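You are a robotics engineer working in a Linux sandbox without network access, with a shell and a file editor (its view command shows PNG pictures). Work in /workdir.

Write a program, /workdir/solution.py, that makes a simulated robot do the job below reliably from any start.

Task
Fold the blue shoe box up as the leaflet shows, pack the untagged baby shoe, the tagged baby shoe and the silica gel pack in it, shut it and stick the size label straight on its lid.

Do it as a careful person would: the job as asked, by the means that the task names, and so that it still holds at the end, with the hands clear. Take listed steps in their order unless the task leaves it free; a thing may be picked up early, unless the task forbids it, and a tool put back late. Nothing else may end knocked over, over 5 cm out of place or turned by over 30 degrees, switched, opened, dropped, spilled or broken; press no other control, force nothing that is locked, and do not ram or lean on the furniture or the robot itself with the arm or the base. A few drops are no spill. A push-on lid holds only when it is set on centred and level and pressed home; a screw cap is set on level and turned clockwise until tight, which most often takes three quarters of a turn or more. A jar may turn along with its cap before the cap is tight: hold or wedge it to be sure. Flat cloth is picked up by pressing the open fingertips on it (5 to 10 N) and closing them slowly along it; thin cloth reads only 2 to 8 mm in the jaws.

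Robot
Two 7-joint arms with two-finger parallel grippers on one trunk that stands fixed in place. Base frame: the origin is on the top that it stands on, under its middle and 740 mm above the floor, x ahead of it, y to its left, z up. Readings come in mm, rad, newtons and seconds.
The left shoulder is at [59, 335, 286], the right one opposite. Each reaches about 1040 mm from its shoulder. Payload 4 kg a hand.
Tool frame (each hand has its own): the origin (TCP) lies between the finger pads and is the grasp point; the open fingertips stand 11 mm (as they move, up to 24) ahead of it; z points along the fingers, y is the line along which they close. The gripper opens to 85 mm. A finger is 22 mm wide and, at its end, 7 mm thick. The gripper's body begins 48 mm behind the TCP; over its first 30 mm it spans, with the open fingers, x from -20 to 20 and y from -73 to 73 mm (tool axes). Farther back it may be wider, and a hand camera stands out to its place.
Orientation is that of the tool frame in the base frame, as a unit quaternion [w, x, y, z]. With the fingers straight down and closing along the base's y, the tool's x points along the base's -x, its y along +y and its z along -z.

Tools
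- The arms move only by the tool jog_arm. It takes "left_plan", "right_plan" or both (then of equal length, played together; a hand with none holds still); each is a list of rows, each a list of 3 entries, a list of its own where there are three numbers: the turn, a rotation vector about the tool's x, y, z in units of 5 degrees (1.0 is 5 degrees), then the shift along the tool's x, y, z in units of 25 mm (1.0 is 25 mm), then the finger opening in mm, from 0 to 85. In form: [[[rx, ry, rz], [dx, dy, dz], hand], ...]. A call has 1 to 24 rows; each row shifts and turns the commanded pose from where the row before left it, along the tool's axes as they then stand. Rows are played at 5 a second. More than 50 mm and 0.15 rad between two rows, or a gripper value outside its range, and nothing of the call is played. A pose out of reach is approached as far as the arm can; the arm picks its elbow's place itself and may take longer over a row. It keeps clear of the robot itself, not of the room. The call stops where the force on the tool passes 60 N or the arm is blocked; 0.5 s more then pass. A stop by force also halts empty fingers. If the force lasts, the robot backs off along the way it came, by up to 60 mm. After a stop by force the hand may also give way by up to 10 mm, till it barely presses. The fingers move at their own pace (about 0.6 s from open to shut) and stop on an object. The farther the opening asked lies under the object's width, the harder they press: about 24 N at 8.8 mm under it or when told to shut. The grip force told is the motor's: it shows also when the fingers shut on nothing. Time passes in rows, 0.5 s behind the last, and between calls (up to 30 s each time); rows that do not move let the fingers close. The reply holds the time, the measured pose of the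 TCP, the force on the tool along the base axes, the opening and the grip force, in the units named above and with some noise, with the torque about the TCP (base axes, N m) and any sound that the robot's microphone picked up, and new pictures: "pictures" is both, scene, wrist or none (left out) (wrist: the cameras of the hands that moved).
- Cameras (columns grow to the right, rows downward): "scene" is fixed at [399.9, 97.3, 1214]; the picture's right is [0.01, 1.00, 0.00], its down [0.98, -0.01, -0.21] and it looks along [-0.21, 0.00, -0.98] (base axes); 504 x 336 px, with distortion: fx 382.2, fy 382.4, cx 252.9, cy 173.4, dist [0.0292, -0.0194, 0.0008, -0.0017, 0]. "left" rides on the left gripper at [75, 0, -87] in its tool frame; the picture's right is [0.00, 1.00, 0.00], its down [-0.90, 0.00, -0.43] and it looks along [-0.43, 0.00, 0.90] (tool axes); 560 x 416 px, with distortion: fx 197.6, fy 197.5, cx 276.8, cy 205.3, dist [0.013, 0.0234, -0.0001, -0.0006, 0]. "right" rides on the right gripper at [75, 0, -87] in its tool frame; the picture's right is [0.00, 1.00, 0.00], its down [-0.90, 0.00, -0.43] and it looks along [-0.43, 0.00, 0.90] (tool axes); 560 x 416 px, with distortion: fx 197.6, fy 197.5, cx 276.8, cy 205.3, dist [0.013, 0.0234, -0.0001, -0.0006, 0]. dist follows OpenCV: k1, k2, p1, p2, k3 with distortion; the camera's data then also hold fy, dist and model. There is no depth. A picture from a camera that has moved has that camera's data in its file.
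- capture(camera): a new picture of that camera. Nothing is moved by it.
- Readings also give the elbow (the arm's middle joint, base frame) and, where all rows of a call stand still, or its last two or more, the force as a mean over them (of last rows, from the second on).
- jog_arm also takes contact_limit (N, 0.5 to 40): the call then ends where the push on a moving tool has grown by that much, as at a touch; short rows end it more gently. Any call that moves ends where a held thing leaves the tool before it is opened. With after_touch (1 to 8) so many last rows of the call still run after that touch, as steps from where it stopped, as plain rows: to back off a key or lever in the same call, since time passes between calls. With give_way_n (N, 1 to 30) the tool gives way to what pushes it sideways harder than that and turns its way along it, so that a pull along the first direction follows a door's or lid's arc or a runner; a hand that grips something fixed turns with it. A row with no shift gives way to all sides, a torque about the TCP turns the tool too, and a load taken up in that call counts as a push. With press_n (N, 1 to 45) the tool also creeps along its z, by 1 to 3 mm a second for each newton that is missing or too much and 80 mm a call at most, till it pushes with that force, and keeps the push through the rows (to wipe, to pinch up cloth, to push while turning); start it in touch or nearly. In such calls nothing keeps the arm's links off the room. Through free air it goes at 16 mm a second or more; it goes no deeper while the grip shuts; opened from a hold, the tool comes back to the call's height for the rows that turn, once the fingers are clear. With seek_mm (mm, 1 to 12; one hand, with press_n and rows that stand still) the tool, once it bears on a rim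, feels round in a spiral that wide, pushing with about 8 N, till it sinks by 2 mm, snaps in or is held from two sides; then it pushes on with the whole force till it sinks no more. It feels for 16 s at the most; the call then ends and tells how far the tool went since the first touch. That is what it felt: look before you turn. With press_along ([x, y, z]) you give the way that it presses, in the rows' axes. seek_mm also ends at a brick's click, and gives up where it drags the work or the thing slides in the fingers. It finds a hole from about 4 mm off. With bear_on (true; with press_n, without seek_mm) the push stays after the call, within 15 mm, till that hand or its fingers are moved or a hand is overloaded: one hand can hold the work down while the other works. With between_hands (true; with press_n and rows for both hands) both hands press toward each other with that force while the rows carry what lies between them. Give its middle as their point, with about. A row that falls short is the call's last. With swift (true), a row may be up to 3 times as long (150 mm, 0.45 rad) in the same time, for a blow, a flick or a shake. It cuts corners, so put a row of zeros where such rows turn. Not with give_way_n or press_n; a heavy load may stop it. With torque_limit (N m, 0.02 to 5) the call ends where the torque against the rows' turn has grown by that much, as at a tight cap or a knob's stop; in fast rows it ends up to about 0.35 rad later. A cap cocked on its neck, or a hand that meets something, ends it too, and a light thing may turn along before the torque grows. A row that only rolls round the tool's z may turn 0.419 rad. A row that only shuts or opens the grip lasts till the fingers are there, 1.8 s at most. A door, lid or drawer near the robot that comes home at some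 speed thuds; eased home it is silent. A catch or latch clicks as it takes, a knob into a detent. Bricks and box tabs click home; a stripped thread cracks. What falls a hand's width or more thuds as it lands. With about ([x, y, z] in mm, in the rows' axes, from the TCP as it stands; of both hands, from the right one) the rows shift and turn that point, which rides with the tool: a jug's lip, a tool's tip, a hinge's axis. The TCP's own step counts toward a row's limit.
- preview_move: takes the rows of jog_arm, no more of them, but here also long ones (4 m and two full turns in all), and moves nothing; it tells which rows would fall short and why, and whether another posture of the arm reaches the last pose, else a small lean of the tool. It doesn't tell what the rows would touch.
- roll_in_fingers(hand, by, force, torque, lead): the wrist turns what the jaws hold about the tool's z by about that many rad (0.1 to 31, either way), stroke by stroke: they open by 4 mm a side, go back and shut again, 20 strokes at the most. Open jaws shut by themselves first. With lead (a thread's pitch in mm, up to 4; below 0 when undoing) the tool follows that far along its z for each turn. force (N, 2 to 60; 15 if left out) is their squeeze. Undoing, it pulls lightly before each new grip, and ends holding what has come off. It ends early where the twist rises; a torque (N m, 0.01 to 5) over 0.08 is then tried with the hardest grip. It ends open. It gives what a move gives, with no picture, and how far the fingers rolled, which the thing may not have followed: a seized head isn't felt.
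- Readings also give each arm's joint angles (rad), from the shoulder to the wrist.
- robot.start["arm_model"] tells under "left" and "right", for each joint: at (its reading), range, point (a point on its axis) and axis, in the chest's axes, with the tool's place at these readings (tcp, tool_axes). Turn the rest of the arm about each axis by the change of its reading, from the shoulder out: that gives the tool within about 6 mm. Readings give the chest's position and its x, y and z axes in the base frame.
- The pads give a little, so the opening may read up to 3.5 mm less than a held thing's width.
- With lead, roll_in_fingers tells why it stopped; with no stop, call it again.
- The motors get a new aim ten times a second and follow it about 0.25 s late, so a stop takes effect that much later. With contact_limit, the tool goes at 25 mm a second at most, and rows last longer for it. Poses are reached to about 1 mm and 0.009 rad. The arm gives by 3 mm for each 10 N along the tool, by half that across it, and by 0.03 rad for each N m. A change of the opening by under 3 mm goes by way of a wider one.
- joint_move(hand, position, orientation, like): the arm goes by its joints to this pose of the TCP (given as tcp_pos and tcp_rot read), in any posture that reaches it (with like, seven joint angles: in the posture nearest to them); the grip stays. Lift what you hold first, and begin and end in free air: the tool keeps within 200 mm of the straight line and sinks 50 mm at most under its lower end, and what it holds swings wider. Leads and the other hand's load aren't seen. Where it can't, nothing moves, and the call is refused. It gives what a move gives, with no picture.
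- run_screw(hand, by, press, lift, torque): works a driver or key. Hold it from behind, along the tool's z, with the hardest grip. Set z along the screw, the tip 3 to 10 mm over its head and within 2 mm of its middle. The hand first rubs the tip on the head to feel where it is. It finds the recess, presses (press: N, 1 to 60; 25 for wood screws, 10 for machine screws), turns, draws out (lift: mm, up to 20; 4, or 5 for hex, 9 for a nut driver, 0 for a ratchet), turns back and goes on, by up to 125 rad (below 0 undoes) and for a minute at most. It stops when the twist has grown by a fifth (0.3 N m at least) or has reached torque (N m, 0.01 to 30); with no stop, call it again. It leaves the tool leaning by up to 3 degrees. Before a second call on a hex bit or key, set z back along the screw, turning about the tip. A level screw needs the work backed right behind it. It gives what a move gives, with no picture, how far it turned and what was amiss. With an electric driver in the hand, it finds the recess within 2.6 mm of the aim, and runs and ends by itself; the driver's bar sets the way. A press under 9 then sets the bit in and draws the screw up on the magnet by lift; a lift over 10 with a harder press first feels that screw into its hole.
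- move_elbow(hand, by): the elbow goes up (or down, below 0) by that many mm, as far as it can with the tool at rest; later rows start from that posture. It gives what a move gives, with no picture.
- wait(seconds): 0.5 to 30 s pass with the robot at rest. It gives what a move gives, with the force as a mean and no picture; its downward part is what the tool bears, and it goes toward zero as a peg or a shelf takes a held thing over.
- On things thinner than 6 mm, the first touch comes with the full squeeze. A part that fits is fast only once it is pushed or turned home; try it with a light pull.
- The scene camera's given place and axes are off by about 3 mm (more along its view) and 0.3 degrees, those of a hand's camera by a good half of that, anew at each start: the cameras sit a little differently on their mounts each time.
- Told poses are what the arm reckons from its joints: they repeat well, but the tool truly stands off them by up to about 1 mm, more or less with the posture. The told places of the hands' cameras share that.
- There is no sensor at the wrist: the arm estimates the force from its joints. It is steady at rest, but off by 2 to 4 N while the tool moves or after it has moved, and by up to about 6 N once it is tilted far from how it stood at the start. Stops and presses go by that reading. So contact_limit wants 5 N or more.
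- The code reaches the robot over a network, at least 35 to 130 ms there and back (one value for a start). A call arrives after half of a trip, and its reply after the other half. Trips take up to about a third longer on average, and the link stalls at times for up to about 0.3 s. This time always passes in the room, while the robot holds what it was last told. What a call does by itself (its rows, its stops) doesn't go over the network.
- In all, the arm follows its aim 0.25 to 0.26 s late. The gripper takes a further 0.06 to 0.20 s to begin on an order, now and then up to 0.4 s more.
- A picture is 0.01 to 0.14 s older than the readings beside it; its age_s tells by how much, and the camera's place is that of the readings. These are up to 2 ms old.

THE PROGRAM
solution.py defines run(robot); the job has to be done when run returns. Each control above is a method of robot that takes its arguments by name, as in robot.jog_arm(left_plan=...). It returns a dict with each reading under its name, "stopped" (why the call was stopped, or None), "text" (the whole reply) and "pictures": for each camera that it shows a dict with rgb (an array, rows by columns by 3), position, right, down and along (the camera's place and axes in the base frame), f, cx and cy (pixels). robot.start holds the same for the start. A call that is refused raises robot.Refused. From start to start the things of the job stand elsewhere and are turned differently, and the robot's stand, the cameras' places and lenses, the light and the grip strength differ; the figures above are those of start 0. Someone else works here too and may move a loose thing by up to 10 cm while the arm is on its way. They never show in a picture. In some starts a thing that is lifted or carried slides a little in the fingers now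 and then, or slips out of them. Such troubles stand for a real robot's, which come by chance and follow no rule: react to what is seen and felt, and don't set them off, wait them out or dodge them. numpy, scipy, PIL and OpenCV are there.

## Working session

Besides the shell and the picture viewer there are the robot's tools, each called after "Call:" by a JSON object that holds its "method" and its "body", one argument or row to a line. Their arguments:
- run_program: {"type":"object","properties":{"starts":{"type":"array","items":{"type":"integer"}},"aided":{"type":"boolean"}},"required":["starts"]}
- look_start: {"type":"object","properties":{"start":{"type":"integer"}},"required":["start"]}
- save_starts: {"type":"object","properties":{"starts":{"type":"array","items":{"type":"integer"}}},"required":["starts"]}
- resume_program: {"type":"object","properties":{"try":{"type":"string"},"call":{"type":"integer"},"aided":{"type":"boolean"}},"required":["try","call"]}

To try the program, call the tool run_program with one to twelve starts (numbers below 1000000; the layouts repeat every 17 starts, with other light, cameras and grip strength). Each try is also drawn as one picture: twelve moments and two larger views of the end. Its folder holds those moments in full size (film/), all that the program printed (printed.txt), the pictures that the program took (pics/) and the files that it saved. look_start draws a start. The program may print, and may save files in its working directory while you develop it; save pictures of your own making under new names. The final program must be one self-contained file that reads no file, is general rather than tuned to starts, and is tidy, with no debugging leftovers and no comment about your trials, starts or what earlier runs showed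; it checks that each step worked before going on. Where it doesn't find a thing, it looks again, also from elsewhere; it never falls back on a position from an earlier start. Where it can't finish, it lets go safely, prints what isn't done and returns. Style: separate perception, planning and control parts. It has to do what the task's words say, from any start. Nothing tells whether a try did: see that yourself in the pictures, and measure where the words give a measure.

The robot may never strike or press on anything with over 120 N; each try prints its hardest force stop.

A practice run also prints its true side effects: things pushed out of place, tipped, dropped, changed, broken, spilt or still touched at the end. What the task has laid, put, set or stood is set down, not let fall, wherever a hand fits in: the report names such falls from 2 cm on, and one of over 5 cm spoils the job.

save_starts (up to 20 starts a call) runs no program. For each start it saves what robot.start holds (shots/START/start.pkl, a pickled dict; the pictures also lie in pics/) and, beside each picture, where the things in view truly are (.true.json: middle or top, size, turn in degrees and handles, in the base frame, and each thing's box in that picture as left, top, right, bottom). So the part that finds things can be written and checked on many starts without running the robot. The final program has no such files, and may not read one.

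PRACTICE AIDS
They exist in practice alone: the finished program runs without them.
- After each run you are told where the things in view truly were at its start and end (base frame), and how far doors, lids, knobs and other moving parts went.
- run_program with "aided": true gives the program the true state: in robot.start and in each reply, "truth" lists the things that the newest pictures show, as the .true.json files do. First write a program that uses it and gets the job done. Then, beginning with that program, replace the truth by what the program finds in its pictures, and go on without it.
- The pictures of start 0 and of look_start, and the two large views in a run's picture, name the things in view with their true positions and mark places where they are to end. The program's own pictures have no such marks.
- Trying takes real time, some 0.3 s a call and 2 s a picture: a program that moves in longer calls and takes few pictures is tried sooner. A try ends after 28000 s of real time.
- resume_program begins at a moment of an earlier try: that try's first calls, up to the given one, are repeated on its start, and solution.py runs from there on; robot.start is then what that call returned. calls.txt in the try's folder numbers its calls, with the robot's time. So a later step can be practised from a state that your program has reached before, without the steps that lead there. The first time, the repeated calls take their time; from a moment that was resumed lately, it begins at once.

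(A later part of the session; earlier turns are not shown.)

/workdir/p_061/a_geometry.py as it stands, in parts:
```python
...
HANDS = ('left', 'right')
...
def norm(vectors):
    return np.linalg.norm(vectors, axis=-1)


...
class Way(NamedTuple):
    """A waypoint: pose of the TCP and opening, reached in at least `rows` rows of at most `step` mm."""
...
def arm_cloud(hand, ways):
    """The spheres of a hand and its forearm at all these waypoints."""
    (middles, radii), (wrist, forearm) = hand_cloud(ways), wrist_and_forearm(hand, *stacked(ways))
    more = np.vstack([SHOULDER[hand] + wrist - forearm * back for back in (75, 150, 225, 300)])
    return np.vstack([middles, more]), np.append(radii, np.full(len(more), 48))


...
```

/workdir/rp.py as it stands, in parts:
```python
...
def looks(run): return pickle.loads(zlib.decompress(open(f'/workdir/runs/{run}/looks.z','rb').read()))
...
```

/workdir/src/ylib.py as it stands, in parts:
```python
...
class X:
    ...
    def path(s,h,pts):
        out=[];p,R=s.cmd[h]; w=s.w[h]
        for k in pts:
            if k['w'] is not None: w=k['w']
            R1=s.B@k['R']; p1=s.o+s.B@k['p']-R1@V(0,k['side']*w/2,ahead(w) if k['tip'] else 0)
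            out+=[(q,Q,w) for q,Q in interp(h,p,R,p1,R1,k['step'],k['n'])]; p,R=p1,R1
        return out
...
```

View /workdir/v/a.png

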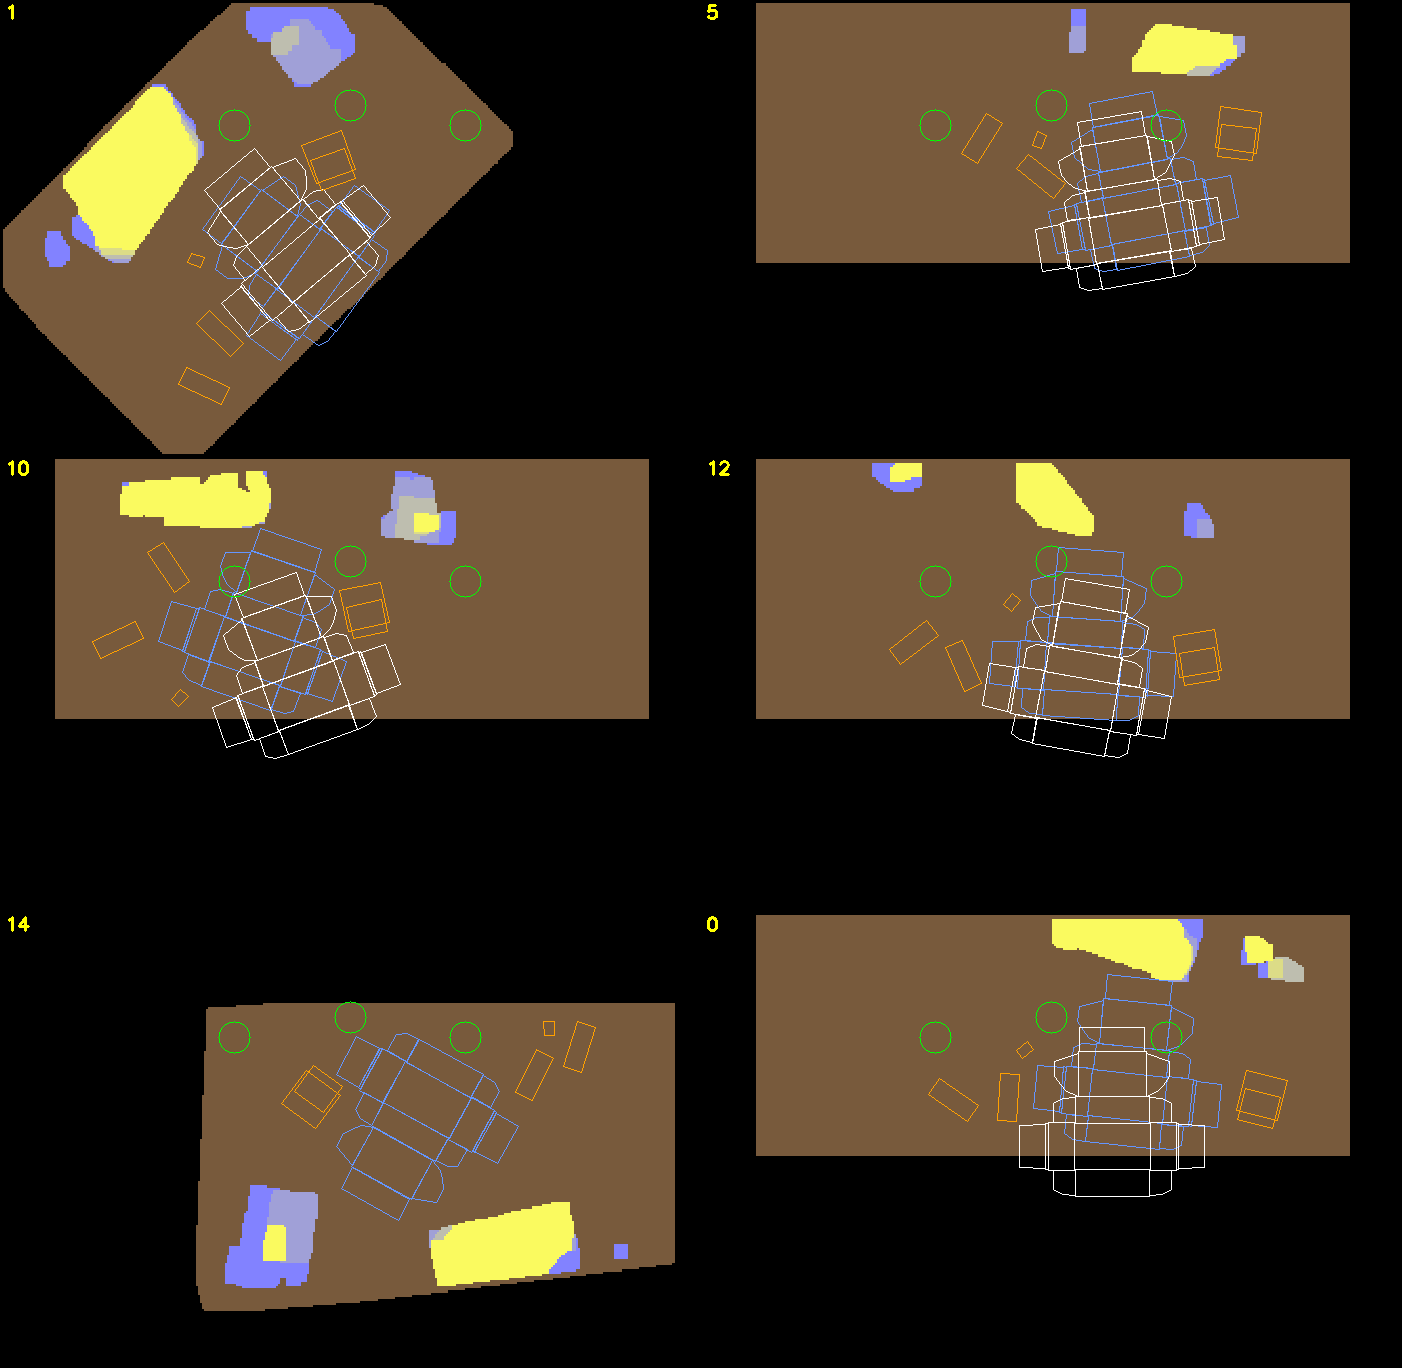

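```bash
cd /workdir; grep "^==\|TROUBLE\|FALSE" runs/061_start24/log.txt | cut -c1-150; grep -c FALSE runs/061_*/log.txt | tr '\n' ' '; grep -h NEAR runs/061_*/log.txt | awk '{print $2,$3,$4,$5,$6}' | grep -o "^[a-z]*\|q[0-9.]*" | paste - - | sort | awk '{a[$1]=a[$1]" "$2} END{for(k in a) print k,a[k]}'; for s in 19 24 28 34 49; do echo "== $s"; awk '/^== 10/,0' runs/061_start$s/log.txt | grep "peel_label" | sed 's/.* t\([0-9]*\) .*e\[ *[^ ]* *[^ ]* *\([^ ]*\) *\] F\[ *[^ ]* *[^ ]* *\([^ ]*\) *\].*/\1:\2,\3/' | tr '\n' ' ' | cut -c1-900; echo; done; cat p/c4_handling.py | sed -n 1,211p
```

```text
== 0 find the things call 0 t0
== 1 put the blank in reach call 19 t64
== 2 fold up the front and back walls call 29 t89
== 3 fold the first side wall call 57 t158
== 4 fold the second side wall call 100 t248
== 5 set the box ready for packing call 135 t329
== 6 pack the untagged shoe call 145 t348
== 7 pack the tagged shoe call 159 t380
== 8 pack the silica gel pack call 172 t404
== 9 shut the box call 186 t430
== 10 stick the label on call 213 t492
  TROUBLE Trouble('the label did not come off the feeder') ['peel_label']
== END call 488 t934
runs/061_start19/log.txt:0 runs/061_start22/log.txt:0 runs/061_start23/log.txt:0 runs/061_start24/log.txt:0 runs/061_start25/log.txt:0 runs/061_start27/log.txt:0 runs/061_start28/log.txt:0 runs/061_start30/log.txt:0 runs/061_start34/log.txt:0 runs/061_start37/log.txt:0 runs/061_start43/log.txt:0 runs/061_start49/log.txt:0 silica  q0.87 q0.89 q1.00 q1.00 q1.00 q1.00 q1.00 q1.00 q1.00 q1.00
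tagged  q0.11 q0.75 q0.77 q0.82 q0.83 q0.84 q0.85 q0.85 q0.88 q0.88 q0.88
size  q0.64 q0.77 q0.80 q0.84 q0.88 q0.89
untagged  q0.28 q0.68 q0.79 q0.82 q0.82 q0.85 q0.86 q0.88 q0.90 q0.92
== 19
511:-1.5,1. 517:-6.3,-11. 598:-1.5,1. 600:-0.9,1. 603:-1.1,1. 605:-1.6,-1. 608:-1.1,0. 610:-1.4,1. 613:-0.8,-0. 615:-1.5,1. 618:-1.6,1. 620:-1.2,1. 623:-1.3,4. 626:-1.2,2. 628:-1.4,-0. 631:-1.6,0. 631:-1.9,0. 

== 24
499:2.4,0. 505:-3.5,-14.   TROUBLE Trouble('the label did not come off the feeder') ['peel_label'] 702:3.4,1. 708:-1.7,-13. 831:2.6,-1. 834:3.,0. 836:3.1,1. 839:2.9,-1. 841:2.7,1. 843:2.9,1. 846:2.9,-2. 848:3.,-0. 850:2.6,-1. 853:3.,-1. 855:3.1,-2. 858:3.1,-0. 860:2.8,-1. 862:2.8,1. 864:2.9,-0. 867:2.8,-1. 869:2.6,-1. 870:3.1,-1. 

== 28
542:-3.2,2. 548:-7.,-11. 652:-2.7,0. 655:-2.7,1. 657:-1.9,2. 660:-2.3,-0. 662:-2.6,-1. 664:-2.3,-1. 667:-2.7,-1. 669:-2.,-2. 672:-2.3,-1. 674:-2.1,0. 676:-2.3,-1. 679:-2.8,0. 681:-2.,1. 684:-2.6,-1. 686:-2.6,-1. 688:-2.8,-1. 691:-2.1,-1. 693:-2.9,-1. 695:-2.6,-0. 696:-2.7,-2. 

== 34
556:-0.2,1. 562:-4.4,-11. 578:-0.2,-3. 580:-0.7,-1. 583:0.,-0. 586:-0.4,-2. 588:-0.1,-2. 590:-0.4,-2. 593:-0.4,-2. 595:-0.6,-2. 598:-0.4,-2. 600:0.3,-0. 602:-0.,-1. 605:0.3,-1. 607:0.2,-0. 610:-0.1,-0. 612:-0.2,-2. 615:0.1,-1. 617:-0.1,-2. 618:0.,-0. 

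== 49
522:-0.9,-1. 528:-5.8,-16. 548:-0.6,-2. 551:-0.4,-2. 554:-0.4,-2. 556:-0.4,-2. 559:-0.6,-2. 562:-0.8,-2. 564:-1.1,-2. 566:-0.6,-2. 569:-1.2,-3. 571:-0.9,-3. 574:-0.8,-2. 576:-0.8,-2. 579:-1.1,-3. 581:-1.2,-3. 584:-1.1,-3. 586:-0.7,-3. 588:-0.3,-3. 589:-0.7,-4. 


# ======================================================================================
# Planning: looking, packing and labelling
# ======================================================================================

# x, y, z and camera azimuth of the left hand; the right hand's places are their mirror images
LOOKOUTS = ((300, 330, 420, 0), (330, 560, 330, 40), (520, 330, 350, 130), (120, 650, 330, -60), (420, 170, 330, 100))
PARKED = LOOKOUTS[1]


def lookout(hand, place):
    x, y, z, camera = place
    return on_hand(hand, tcp_at((x, y, z), down(camera), 85))


def on_hand(hand, way):
    """The left hand's waypoint, mirrored for the right hand."""
    return way if hand == 'left' else way._replace(p=way.p * (1, -1, 1), R=way.R * np.outer((1, -1, 1), (1, -1, 1)))


def viewpoint(point, distance, solids, now, rolls):
    """One of the hands in `now`, and a waypoint from which its camera sees the point at this distance."""
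    choices = []
    for hand, camera, (azimuth, tilt) in itertools.product(
            now, range(0, 360, 45), [(0, 0), *itertools.product(range(0, 360, 45), (15, 30))]):
        way = tips_at(point, lean(azimuth, tilt) @ down(camera), 85).drawn_back(distance)
        effort = norm(way.p - now[hand].p) / 42 + abs(arm_posture(hand, way.p, way.R)[2] - rolls[hand]) / 8
        choices.append((tilt + effort + awkwardness(hand, [way], solids, 30), hand, way))
    return min(choices, key=lambda choice: choice[0])[1:]


class Grasp(NamedTuple):
    """How a hand takes a thing (its own frame) and where it puts it down (the box's frame)."""
    cost: float
    hand: str
    open: Way
    shut: Way
    loose: Way
    slot: Frame

    def above(self):
        return self.open.drawn_back(110)

    def near(self):
        return self.open.drawn_back(50)

    def over_slot(self, height, **pace):
        """The shut hand in the box's frame, with the thing this high over the table."""
        return self.slot.way(self.shut.shifted((0, 0, height), **pace))

    def leave(self, level):
        loose = self.slot.way(self.loose.shifted((0, 0, level)))
        return [loose._replace(rows=3), loose.drawn_back(45, step=15), loose.drawn_back(45).shifted((0, 0, 80))]


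def grasp_choices(name, toes, row):
    """Effort, waypoints (open, shut, loose) and slot of each grasp, for shoes whose toes point to side `toes`.

    A shoe is pinched by that side of its collar which will face the middle of the box, and lies in
    the front or the back row (-1, +1). The gel pack lies ahead of the toes.
    """
    for tilt in (0, 15, -15, 30, -30):
        if name == GEL:
            for camera, turn in itertools.product(range(0, 360, 90), (0, 180)):
                R, width = lean(camera, tilt) @ down(camera), 40 if camera % 180 else 30
                slot = Frame(toes * (69 if width == 40 else 72), -2, turn - camera)
                if tilt * cos(turn) * toes <= 0:
                    yield (abs(tilt) + 8 * (width == 30),
                           [tips_at((0, 0, 9 + 6 * sin(abs(tilt))), R, width + play) for play in (22, -6, 8)], slot)
        else:
            for camera in (FRONT, BACK):
                z = 36 if tilt else 32
                point, R = (16 * toes * row, -29.5 - (52 - z) * sin(tilt) / cos(tilt), z), lean(BACK, tilt) @ down(camera)
                yield abs(tilt), [tips_at(point, R, width) for width in (22, 0, 18)], Frame(-21 * toes, 27.2 * row, -90 * toes)


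def choose_grasp(name, frame, toes, row, box, around):
    """The handiest grasp of a thing that stands at `frame` amid the solids `around`."""
    walls, choices = box_solids(box, OPEN_BOX) + STAND, []
    for hand, (effort, ways, slot) in itertools.product(HANDS, grasp_choices(name, toes, row)):
        grasp = Grasp(effort, hand, *ways, slot)
        at_thing = [frame.way(way) for way in (grasp.above(), grasp.near(), grasp.open, grasp.shut)]
        at_box = [box.way(way) for way in (grasp.over_slot(105), *grasp.leave(4))]
        choices.append(grasp._replace(cost=effort + awkwardness(hand, at_thing, around) + awkwardness(hand, at_box, walls, 0)))
    return min(choices, key=lambda grasp: grasp.cost)


def choose_packing(things, box, around):
    """The side that the toes point to, and each thing's row."""
    def cost(choice):
        return sum(choose_grasp(name, things[name], choice[0], row, box, around(name)).cost for name, row in choice[1].items())

    return min(((toes, {UNTAGGED: row, TAGGED: -row, GEL: 0}) for toes in (1, -1) for row in (1, -1)), key=cost)


def load_spheres(name, shut):
    """Spheres round a thing that is held by the waypoint `shut`, in the tool's frame."""
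    middles, radius = (vec((0, 0, 12)), 24) if name == GEL else (vec(*((0, y, 30) for y in (-40, 0, 40))), 31)
    return (middles - shut.p) @ shut.R, np.full(len(middles), radius)


def carry(hand, start, roll, goal, box, solids, load):
    """Rows that carry a thing low to the box, round its standing lid if need be."""
    choices = [route(hand, start, roll, goal, solids, load)]
    for side in (1, -1):
        gate = goal._replace(p=box.place((250 * side, -15, goal.p[2])))
        cost, path = route(hand, start, roll, gate, solids, load)
        choices.append((cost + 6 + short(10, reach_margin(hand, gate.p, gate.R)), path + straight(gate, goal.paced(35))))
    return min(choices, key=lambda choice: choice[0])[1]


LID_TOP = 76
LABEL_GRIP = 13                             # the label is held this far inside its free edge
LABEL_OVERHANG = 23                         # this much of it stands out over the feeder
FREE_LENGTH = LABEL_SIZE[1] - LABEL_GRIP


class LabelHold(NamedTuple):
    """A hand that pinches the label's free edge, leaning away from it. Waypoints are in the label's frame."""
    hand: str
    camera: int
    tilt: int

    def lower_finger(self, out, z, width=0, **pace):
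        """The lower fingertip this far outside the label's free edge."""
        R = lean(FRONT, self.tilt) @ down(self.camera)
        return tips_at((0, -LABEL_SIZE[1] / 2 - out, z), R, width, -1 if R[2, 1] > 0 else 1, **pace)

    def above(self):
        return self.lower_finger(45, 135, 32)

    def take(self):
        """The lower finger comes up under the free edge and bends it up until it lies on the pad."""
        slope = 90 - self.tilt

        def under(angle, width, rows=2):
            return self.lower_finger(LABEL_OVERHANG * (cos(angle) - 1) - LABEL_GRIP * cos(slope),
                                     LABEL_HEIGHT + LABEL_OVERHANG * sin(angle) - LABEL_GRIP * sin(slope), width, rows=rows)

        low = under(-14, 32)
        return [low.shifted((0, -32, 0)), low.paced(8), under(0, 32), under(slope / 3, 26), under(slope * 2 / 3, 18),
                under(slope - 5, 10), under(slope - 5, 0, rows=4)]

    def peeled(self, z):
        return self.lower_finger(-LABEL_GRIP - 4 - min(12, (z - 92) * 0.6), z, step=4)

    def over_lid(self, height=82):
        return self.lower_finger(-LABEL_GRIP - 12, LID_TOP + height)

    def lay(self):
        """The label is swung down about its far edge."""
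        return [self.lower_finger(FREE_LENGTH * cos(angle) - LABEL_SIZE[1], LID_TOP + FREE_LENGTH * sin(angle), step=4)
                for angle in (*range(100 - self.tilt, 12, -10), 9)]

    def leave(self):
        return [self.lay()[-1].opened(6), *(self.lower_finger(out, LID_TOP + 9, 6, step=2) for out in (-3, 8, 20)),
                self.lower_finger(60, LID_TOP + 60, 8, step=15)]

    def load(self):
        """Spheres round the held label, in the tool's frame."""
        middles = vec(*itertools.product((-34, 0, 34), (0,), fingertip(0) + vec(5, 35, 65)))
        return middles, np.full(len(middles), 24)


def choose_label_hold(label, box, around, taken=None):
    """How the label is taken off the feeder (unless it has been), how it is held over the lid, and its place there."""
    choices = []
    for hand, camera in [taken[:2]] if taken else itertools.product(HANDS, (0, 180)):
        def best(holds, ways):
            return min(((effort + awkwardness(hand, [frame.way(way) for way in ways(hold)], around), hold, frame)
                        for effort, hold, frame in holds), key=lambda choice: choice[0])

        taking = best([(45 - tilt, LabelHold(hand, camera, tilt), label) for tilt in (45, 35, 25)],
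                      lambda hold: (hold.above(), *hold.take(), hold.peeled(150)))
        laying = best([((55 - tilt) / 2 + turn / 12, LabelHold(hand, camera, tilt), box.frame(Frame(20, 0, turn)))
                       for tilt in (55, 45, 35) for turn in (0, 180)],
                      lambda hold: (hold.over_lid(), *hold.lay(), hold.leave()[-1]))
        choices.append((taking[0] + laying[0], taking[1], laying[1], box.inverse().frame(laying[2])))
    return min(choices, key=lambda choice: choice[0])[1:]


class Dabbing(NamedTuple):
    """The other hand's shut fingers pin the label's far half down and then press it on all over."""
    R: np.ndarray

    def over(self, x, y, height, **pace):
        return tips_at((x, y, LID_TOP + tip_corner(self.R) + height), self.R, 0, **pace)

    def above(self):
        return self.over(0, 45, 20).drawn_back(150)

    def pin(self):
        return [self.over(0, 25, 17), self.over(0, 25, -4, step=6)]

    def dabs(self):
        spots = [(x, y) for row, y in enumerate((36, 12, -12, -36)) for x in (39, 13, -13, -39)[::(-1) ** row]]
        return [self.over(0, 25, 8, step=6), *(way for spot in spots for way in (
            self.over(*spot, 8), self.over(*spot, -4, step=6), self.over(*spot, -4), self.over(*spot, 8, step=6))), self.above()]


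def choose_dabbing(hold, frame, around):
    hand = other(hold.hand)
    solids = sum((arm_solids(hold.hand, frame.way(way)) for way in (hold.over_lid(), *hold.lay()[::2])), around)
    choices = []
    for camera, (azimuth, tilt) in itertools.product(range(0, 360, 30), [(0, 0), *itertools.product(range(0, 360, 30), (12, 25))]):
        dabbing = Dabbing(lean(azimuth, tilt) @ down(camera))
        ways = [frame.way(way) for way in (dabbing.above(), dabbing.over(0, 25, 40))]
        cost = 3 * short(45, solids.clearance(*arm_cloud(hand, ways))) + short(25, arm_margin(
            hand, *stacked(ways + [frame.way(dabbing.over(x, y, 0)) for x in (-39, 39) for y in (-36, 36)])))
        choices.append((cost + tilt / 3 + abs(wrap(camera - BACK)) / 20, dabbing))
    return min(choices, key=lambda choice: choice[0])[1]
```

```bash
cd /workdir; grep -B2 -A8 "NEAR.*q0.[12]" runs/061_*/log.txt | cut -c6-190; grep -h "TROUBLE" runs/061_*/log.txt | sort | uniq -c | cut -c1-170; cat ed.py; cat build.py | cut -c1-200
```

```text
061_start30/log.txt- 168 t389 come_to> 1 r [ 328. -682.  166.] r-29 l [330. 560. 330.] r-5
061_start30/log.txt- 169 t390 pack 2 r e[-1.8 -0.5  2.3] F[ 1. -1.  1.] w22.4 r-26
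061_start30/log.txt:  NEAR#60 tagged shoe q0.11 n12 [ 3.4  4.2 -4.3] [ 2.7 55.4  0.7]
061_start30/log.txt-  TROUBLE Trouble('the tagged shoe is no longer where it was') ['pack', '<lambda>', '_', 'expect_unmoved']
061_start30/log.txt-  state#61 {}
061_start30/log.txt- 174 t397 let_go 11 r e[-0.7 -1.1  2.5] F[-1. -1. -1.] w40.5 r-30
061_start30/log.txt- 175 t398 come_to> 2 r [ 328. -682.  166.] r-28 l [330. 560. 330.] r-5
061_start30/log.txt-  SEE#64 tagged shoe True (array([ 352.4, -561.5,   -2.6]), array([ 1.4,  0.5, -1.6])) ([351.0, -562.0, 31.0], -1.0, 0)
061_start30/log.txt- 177 t400 come_to> 3 r [ 335. -590.  166.] r-40 l [330. 560. 330.] r-5
061_start30/log.txt-  SEE#65 tagged shoe True (array([ 352. , -560.8,   -1.6]), array([ 1. ,  1.2, -0.6])) ([351.0, -562.0, 31.0], -1.0, 0)
061_start30/log.txt- 179 t402 come_to> 1 r [ 335. -590.  166.] r-39 l [330. 560. 330.] r-5

061_start34/log.txt- 169 t395 come_to> 1 l [ 208. -291.  166.] r-45 r [ 330. -560.  330.] r6
061_start34/log.txt- 170 t396 pack 2 l e[0.6 1.2 0.7] F[-0.  1.  2.] w21.6 r-44
061_start34/log.txt:  NEAR#62 untagged shoe q0.28 n33 [ 0.5 -2.5 -6.6] [ 2.7 43.7 -0.2]
061_start34/log.txt- 172 t399 pack 5 l e[0.3 1.4 0.3] F[-1.  1.  2.] w21.6 r-43
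061_start34/log.txt- 173 t401 pack 6 l e[0.3 1.5 0.5] F[-1.  2. -1.] w0.0 r-44
061_start34/log.txt-  TROUBLE Slipped('the untagged shoe is not in the fingers') ['pack', 'expect_held']
061_start34/log.txt-  state#63 {'lt': 85, 'li': 94, 'front': 89, 'lfe': 90, 'lo': 90, 'back': 85, 'lbe': 90}
061_start34/log.txt- 177 t407 let_go 10 l e[0.5 1.3 1. ] F[ 0.  0. -2.] w18.0 r-45
061_start34/log.txt- 178 t409 come_to> 1 l [ 208. -291.  166.] r-45 r [ 330. -560.  330.] r6
061_start34/log.txt-  SEE#66 untagged shoe True (array([ 271.9, -235.5,  -34.9]), array([-1. ,  1.2,  1.1])) ([272.0, -237.0, 31.0], -36.0, 0)
061_start34/log.txt- 180 t410 come_to> 2 l [ 242. -251.  166.] r-47 r [ 330. -560.  330.] r6
      2   TROUBLE Refused('it found no way there; nothing moved') ['label', 'stick_label', 'travel', 'unwind', 'call', 'call', '_answer']
      1   TROUBLE Slipped('the thing slipped out of the fingers') ['pack', '<lambda>', '_', 'play']
      1   TROUBLE Slipped('the untagged shoe is not in the fingers') ['pack', 'expect_held']
      2   TROUBLE Trouble("the lid's flap is not between the fingers") ['fold_flap', 'expect_card']
      1   TROUBLE Trouble("the lid's flap is not between the fingers") ['shut', 'with_retries', 'fold_flap', 'expect_card']
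      1   TROUBLE Trouble('the inner wall jammed') ['first_side', 'fold_side', 'latch_side_wall']
      1   TROUBLE Trouble('the label did not come off the feeder') ['peel_label']
      3   TROUBLE Trouble('the lid did not stay folded') ['shut', 'shut_lid', 'expect_fold']
      1   TROUBLE Trouble('the silica gel pack is no longer where it was') ['pack', '<lambda>', '_', 'expect_unmoved']
      1   TROUBLE Trouble('the size label was not found') ['find', 'survey', 'search']
      1   TROUBLE Trouble('the tabs of a side wall did not click home') ['first_side', 'fold_side', 'latch_side_wall']
      1   TROUBLE Trouble('the tagged shoe is no longer where it was') ['pack', '<lambda>', '_', 'expect_unmoved']
import glob
def _f(f): return f if f.startswith('/') else '/workdir/'+f if '/' in f else glob.glob('/workdir/p/'+f+'*')[0]
def sub(f,a,b,n=1):
    f=_f(f); s=open(f).read(); assert s.count(a)>=1,(f,a); assert n==0 or s.count(a)==1,(f,a,s.count(a)); open(f,'w').write(s.replace(a,b))
def between(f,a,b,new):
    f=_f(f); s=open(f).read(); i=s.index(a); j=s.index(b,i+1) if b else len(s); open(f,'w').write(s[:i]+new+s[j:])
import sys,os,base64,pickle,zlib,argparse
a=argparse.ArgumentParser(); a.add_argument('--final',action='store_true'); a.add_argument('--assist',action='store_true'); a.add_argument('--noretry',action='store_true')
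a.add_argument('--run'); a.add_argument('--first',type=int,default=0); a.add_argument('--last',type=int,default=10); a.add_argument('--extra'); a.add_argument('--out',default='solution.py'); a=a.parse
src=''.join(open('/workdir/p/'+f).read().strip('\n')+'\n\n\n' for f in sorted(os.listdir('/workdir/p')) if f.endswith('.py')).rstrip('\n')+'\n'
if not a.final:
    st=None
    if a.run:
        z=open(f'/workdir/runs/{a.run}/state{a.first}.z','rb').read(); st=base64.b64encode(z).decode(); print('resume',a.run,'call',pickle.loads(zlib.decompress(z))['n'])
    src+=f'\nASSIST={a.assist}; RETRY={not a.noretry}; FIRST={a.first}; LAST={a.last}; STATE={st!r}\n'+open('/workdir/dev/addon.py').read()+(open(a.extra).read() if a.extra else '')
compile(src,'s','exec'); open('/workdir/'+a.out,'w').write(src); print(len(src.split('\n')),'lines')
```

```bash
cd /workdir; grep -B6 -A14 "TROUBLE Slipped('the thing\|TROUBLE Trouble('the silica" runs/061_*/log.txt | cut -c10-200
```

```text
start28/log.txt-== 8 pack the silica gel pack call 181 t424
start28/log.txt- 183 t431 come_to> 25 r [ 220. -564.  135.] r5 l [330. 560. 330.] r-7
start28/log.txt-  SEE#67 silica gel pack True (array([ 216.5, -531.4,    5.1]), array([ 1.5, -0.6, -0.9])) ([215.0, -531.0, 13.0], 6.0, 0)
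start28/log.txt- 185 t432 come_to> 1 r [ 219. -565.  135.] r5 l [330. 560. 330.] r-7
start28/log.txt- 186 t433 pack 2 r e[-1.1  0.4  1.1] F[ 1.  1. -0.] w62.0 r12
start28/log.txt-  NEAR#68 silica gel pack q1.00 n50 [ 8.3 11.   0.1] [31.2 40.8 -3.1]
start28/log.txt:  TROUBLE Trouble('the silica gel pack is no longer where it was') ['pack', '<lambda>', '_', 'expect_unmoved']
start28/log.txt-  state#69 {'back': 85, 'lbe': 90, 'lo': 90, 'lt': 89, 'li': 91}
start28/log.txt- 191 t440 let_go 10 r e[-1.3  0.5  1.5] F[-0.  0. -1.] w80.0 r-1
start28/log.txt- 192 t441 come_to> 2 r [ 219. -565.  135.] r5 l [330. 560. 330.] r-7
start28/log.txt-  SEE#72 silica gel pack False False ([267.0, -453.0, 13.0], 1.0, 0)
start28/log.txt- 194 t444 close_view> 6 r [ 217. -531.  166.] r15 l [330. 560. 330.] r-7
start28/log.txt-  SEE#73 silica gel pack True (array([ 268.6, -452.9,    1.3]), array([1.6, 0. , 0.3])) ([267.0, -453.0, 13.0], 1.0, 0)
start28/log.txt- 196 t446 come_to> 6 r [ 269. -486.  135.] r-12 l [330. 560. 330.] r-7
start28/log.txt-  SEE#74 silica gel pack True (array([ 268.1, -453.2,    0.3]), array([ 1.1, -0.3, -0.7])) ([267.0, -453.0, 13.0], 1.0, 0)
start28/log.txt- 198 t448 come_to> 1 r [ 268. -487.  135.] r-12 l [330. 560. 330.] r-7
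start28/log.txt- 199 t449 pack 2 r e[-1.2  0.2  0.4] F[ 1.  1. -1.] w62.0 r-2
start28/log.txt-  NEAR#75 silica gel pack q0.89 n48 [-0.6  0.5  0.9] [-1.1  0.3  0.7]
start28/log.txt- 201 t452 pack 5 r e[-1.1  0.8  1. ] F[ 1.  1. -0.] w62.0 r8
start28/log.txt- 202 t454 pack 6 r e[-1.1  0.1  1.5] F[ 1.  1. -2.] w40.0 r-0
start28/log.txt- 204 t462 pack 29 r e[-1.5 -0.3  0.6] F[-0.  1.  0.] w40.0 r44

start30/log.txt- 180 t403 pack 2 r e[-0.6 -0.3  1.8] F[ 1. -1.  1.] w21.7 r-37
start30/log.txt-  NEAR#66 tagged shoe q0.88 n101 [-0.7 -0.6 -0.2] [-1.  -1.3  0.6]
start30/log.txt- 182 t406 pack 5 r e[-1.  -0.1  1.9] F[0. 0. 1.] w21.7 r-34
start30/log.txt- 183 t408 pack 6 r e[-1.1 -0.8  2.3] F[-1. -0. -0.] w7.2 r-35
start30/log.txt-   ! 184 ['stopped in row 10 (right hand): the held thing left the tool; the commanded pose is now the measured one']
start30/log.txt- 184 t411 pack 12 r e[0. 0. 0.] F[ 1. -1.  1.] w0.0 r-87
start30/log.txt:  TROUBLE Slipped('the thing slipped out of the fingers') ['pack', '<lambda>', '_', 'play']
start30/log.txt-  state#67 {'lbe': 90, 'back': 85, 'lo': 90, 'lid': -5, 'li': 90, 'front': 90, 'lt': 90}
start30/log.txt- 188 t417 let_go 11 r e[0.1 0.5 0. ] F[-0. -0. -1.] w18.1 r-89
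start30/log.txt- 189 t420 come_to> 9 r [ 335. -590.  166.] r-35 l [330. 560. 330.] r-5
start30/log.txt-  SEE#70 tagged shoe False False ([385.0, -400.0, 31.0], 6.0, 0)
start30/log.txt- 191 t423 close_view> 1 r [ 352. -561.  166.] r-39 l [330. 560. 330.] r-5
start30/log.txt-  SEE#71 tagged shoe False False ([385.0, -400.0, 31.0], 6.0, 0)
start30/log.txt- 193 t427 view_from> 12 l [300. 330. 420.] r2 r [ 300. -330.  420.] r-1
start30/log.txt- 197 t431 close_view> 7 r [ 384. -400.  166.] r17 l [330. 560. 330.] r-5
start30/log.txt-  SEE#75 tagged shoe True (array([ 384.3, -399.6,    5.9]), array([-0.6,  0.5, -0.1])) ([385.0, -400.0, 31.0], 6.0, 0)
start30/log.txt- 199 t435 come_to> 11 r [ 371. -431.  166.] r-55 l [330. 560. 330.] r-5
start30/log.txt-  SEE#76 tagged shoe True (array([ 384.4, -399.5,    6.4]), array([-0.5,  0.6,  0.4])) ([385.0, -400.0, 31.0], 6.0, 0)
start30/log.txt- 201 t437 come_to> 1 r [ 372. -431.  166.] r-54 l [330. 560. 330.] r-5
start30/log.txt- 202 t438 pack 2 r e[-1.2 -0.2  0.3] F[-0. -0.  0.] w22.4 r-46
start30/log.txt-  NEAR#77 tagged shoe q0.75 n85 [ 0.4  0.3 -1.7] [ 0.5 -0.6 -0.4]
```

```bash
cd /workdir; grep "TROUBLE\|^==" runs/060_start22/log.txt | tail -4 | cut -c1-200; cat > t4.py <<'E'
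import sys; sys.path.insert(0,"/workdir")
from rp import *
for run in ('061_start28','061_start49'):
    d=[x for x in looks(run) if x['camera'] in HANDS][-2:]
    W={x['camera']:Way(*x['way']) for x in d}
    print({h:(w.p.round(),(w.R[:,2]).round(2),w.R[:,0].round(2)) for h,w in W.items()})
    (a,ra),(b,rb)=(arm_cloud(h,[W[h]]) for h in HANDS)
    G=norm(a[:,None]-b)-ra[:,None]-rb; i,j=np.unravel_index(G.argmin(),G.shape); print(G.min(),i,j,a[i].round(),b[j].round())
E
python3 t4.py; grep -h "would meet\|out of reach" runs/06*/log.txt | cut -c1-220; ls runs/061_start28
```

```text
== 1 put the blank in reach call 42 t88
== 2 fold up the front and back walls call 52 t111
== 3 fold the first side wall call 80 t179
  TROUBLE Trouble('a hand was blocked') ['first_side', 'fold_side', 'latch_side_wall', 'move', 'move', '<lambda>', '_', 'play']
{'left': (array([253., 135., 328.]), array([-0.64,  0.31, -0.71]), array([ 0.44,  0.9 , -0.  ])), 'right': (array([ 351., -121.,  277.]), array([ 0.2 , -0.25, -0.95]), array([-0.62,  0.72, -0.32]))}
40.896745690683844 7 12 [300.  67. 400.] [300. -27. 405.]
{'left': (array([181., 114., 330.]), array([-0.7 ,  0.11, -0.71]), array([ 0.16,  0.99, -0.  ])), 'right': (array([ 275., -124.,  271.]), array([ 0.23, -0.27, -0.93]), array([-0.84,  0.42, -0.33]))}
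58.79544392554827 7 12 [246.  64. 402.] [201. -38. 394.]
   ! 14 ['left hand out of reach, approached as far as the arm can: row 6 (row 6: the arm would meet the other arm; short by 19.0 mm and 0.07 rad)']
   ! 197 ['left hand out of reach, approached as far as the arm can: row 14 (row 14: joint 1, 6 at its end (1 is at the shoulder); short by 17.0 mm and 0.07 rad)']
   ! 198 ['left hand out of reach, approached as far as the arm can: row 2 (row 2: joint 1, 6 at its end (1 is at the shoulder); short by 38.0 mm and 0.0 rad)']
   ! 264 ['right hand out of reach, approached as far as the arm can: row 21 (row 21: the arm would meet the other arm; short by 24.0 mm and 0.087 rad)']
   ! 267 ['right hand out of reach, approached as far as the arm can: row 21 (row 21: the arm would meet the other arm; short by 24.0 mm and 0.087 rad)']
  TROUBLE OutOfReach('a pose was out of reach') ['label', 'stick_label', 'travel', '_travel', '<lambda>', '_', 'play']
   ! 347 ['right hand out of reach, approached as far as the arm can: row 23 (row 23: the arm would meet the other arm; short by 14.0 mm and 0.087 rad)']
   ! 272 ['right hand out of reach, approached as far as the arm can: row 2 (row 2: the arm would meet the other arm; short by 19.0 mm and 0.122 rad)']
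calls.txt
film
film.png
log.txt
looks.z
pics
printed.txt
solution.py
state0.z
state1.z
state10.z
state2.z
state3.z
state4.z
state5.z
state6.z
state7.z
state8.z
state9.z
```

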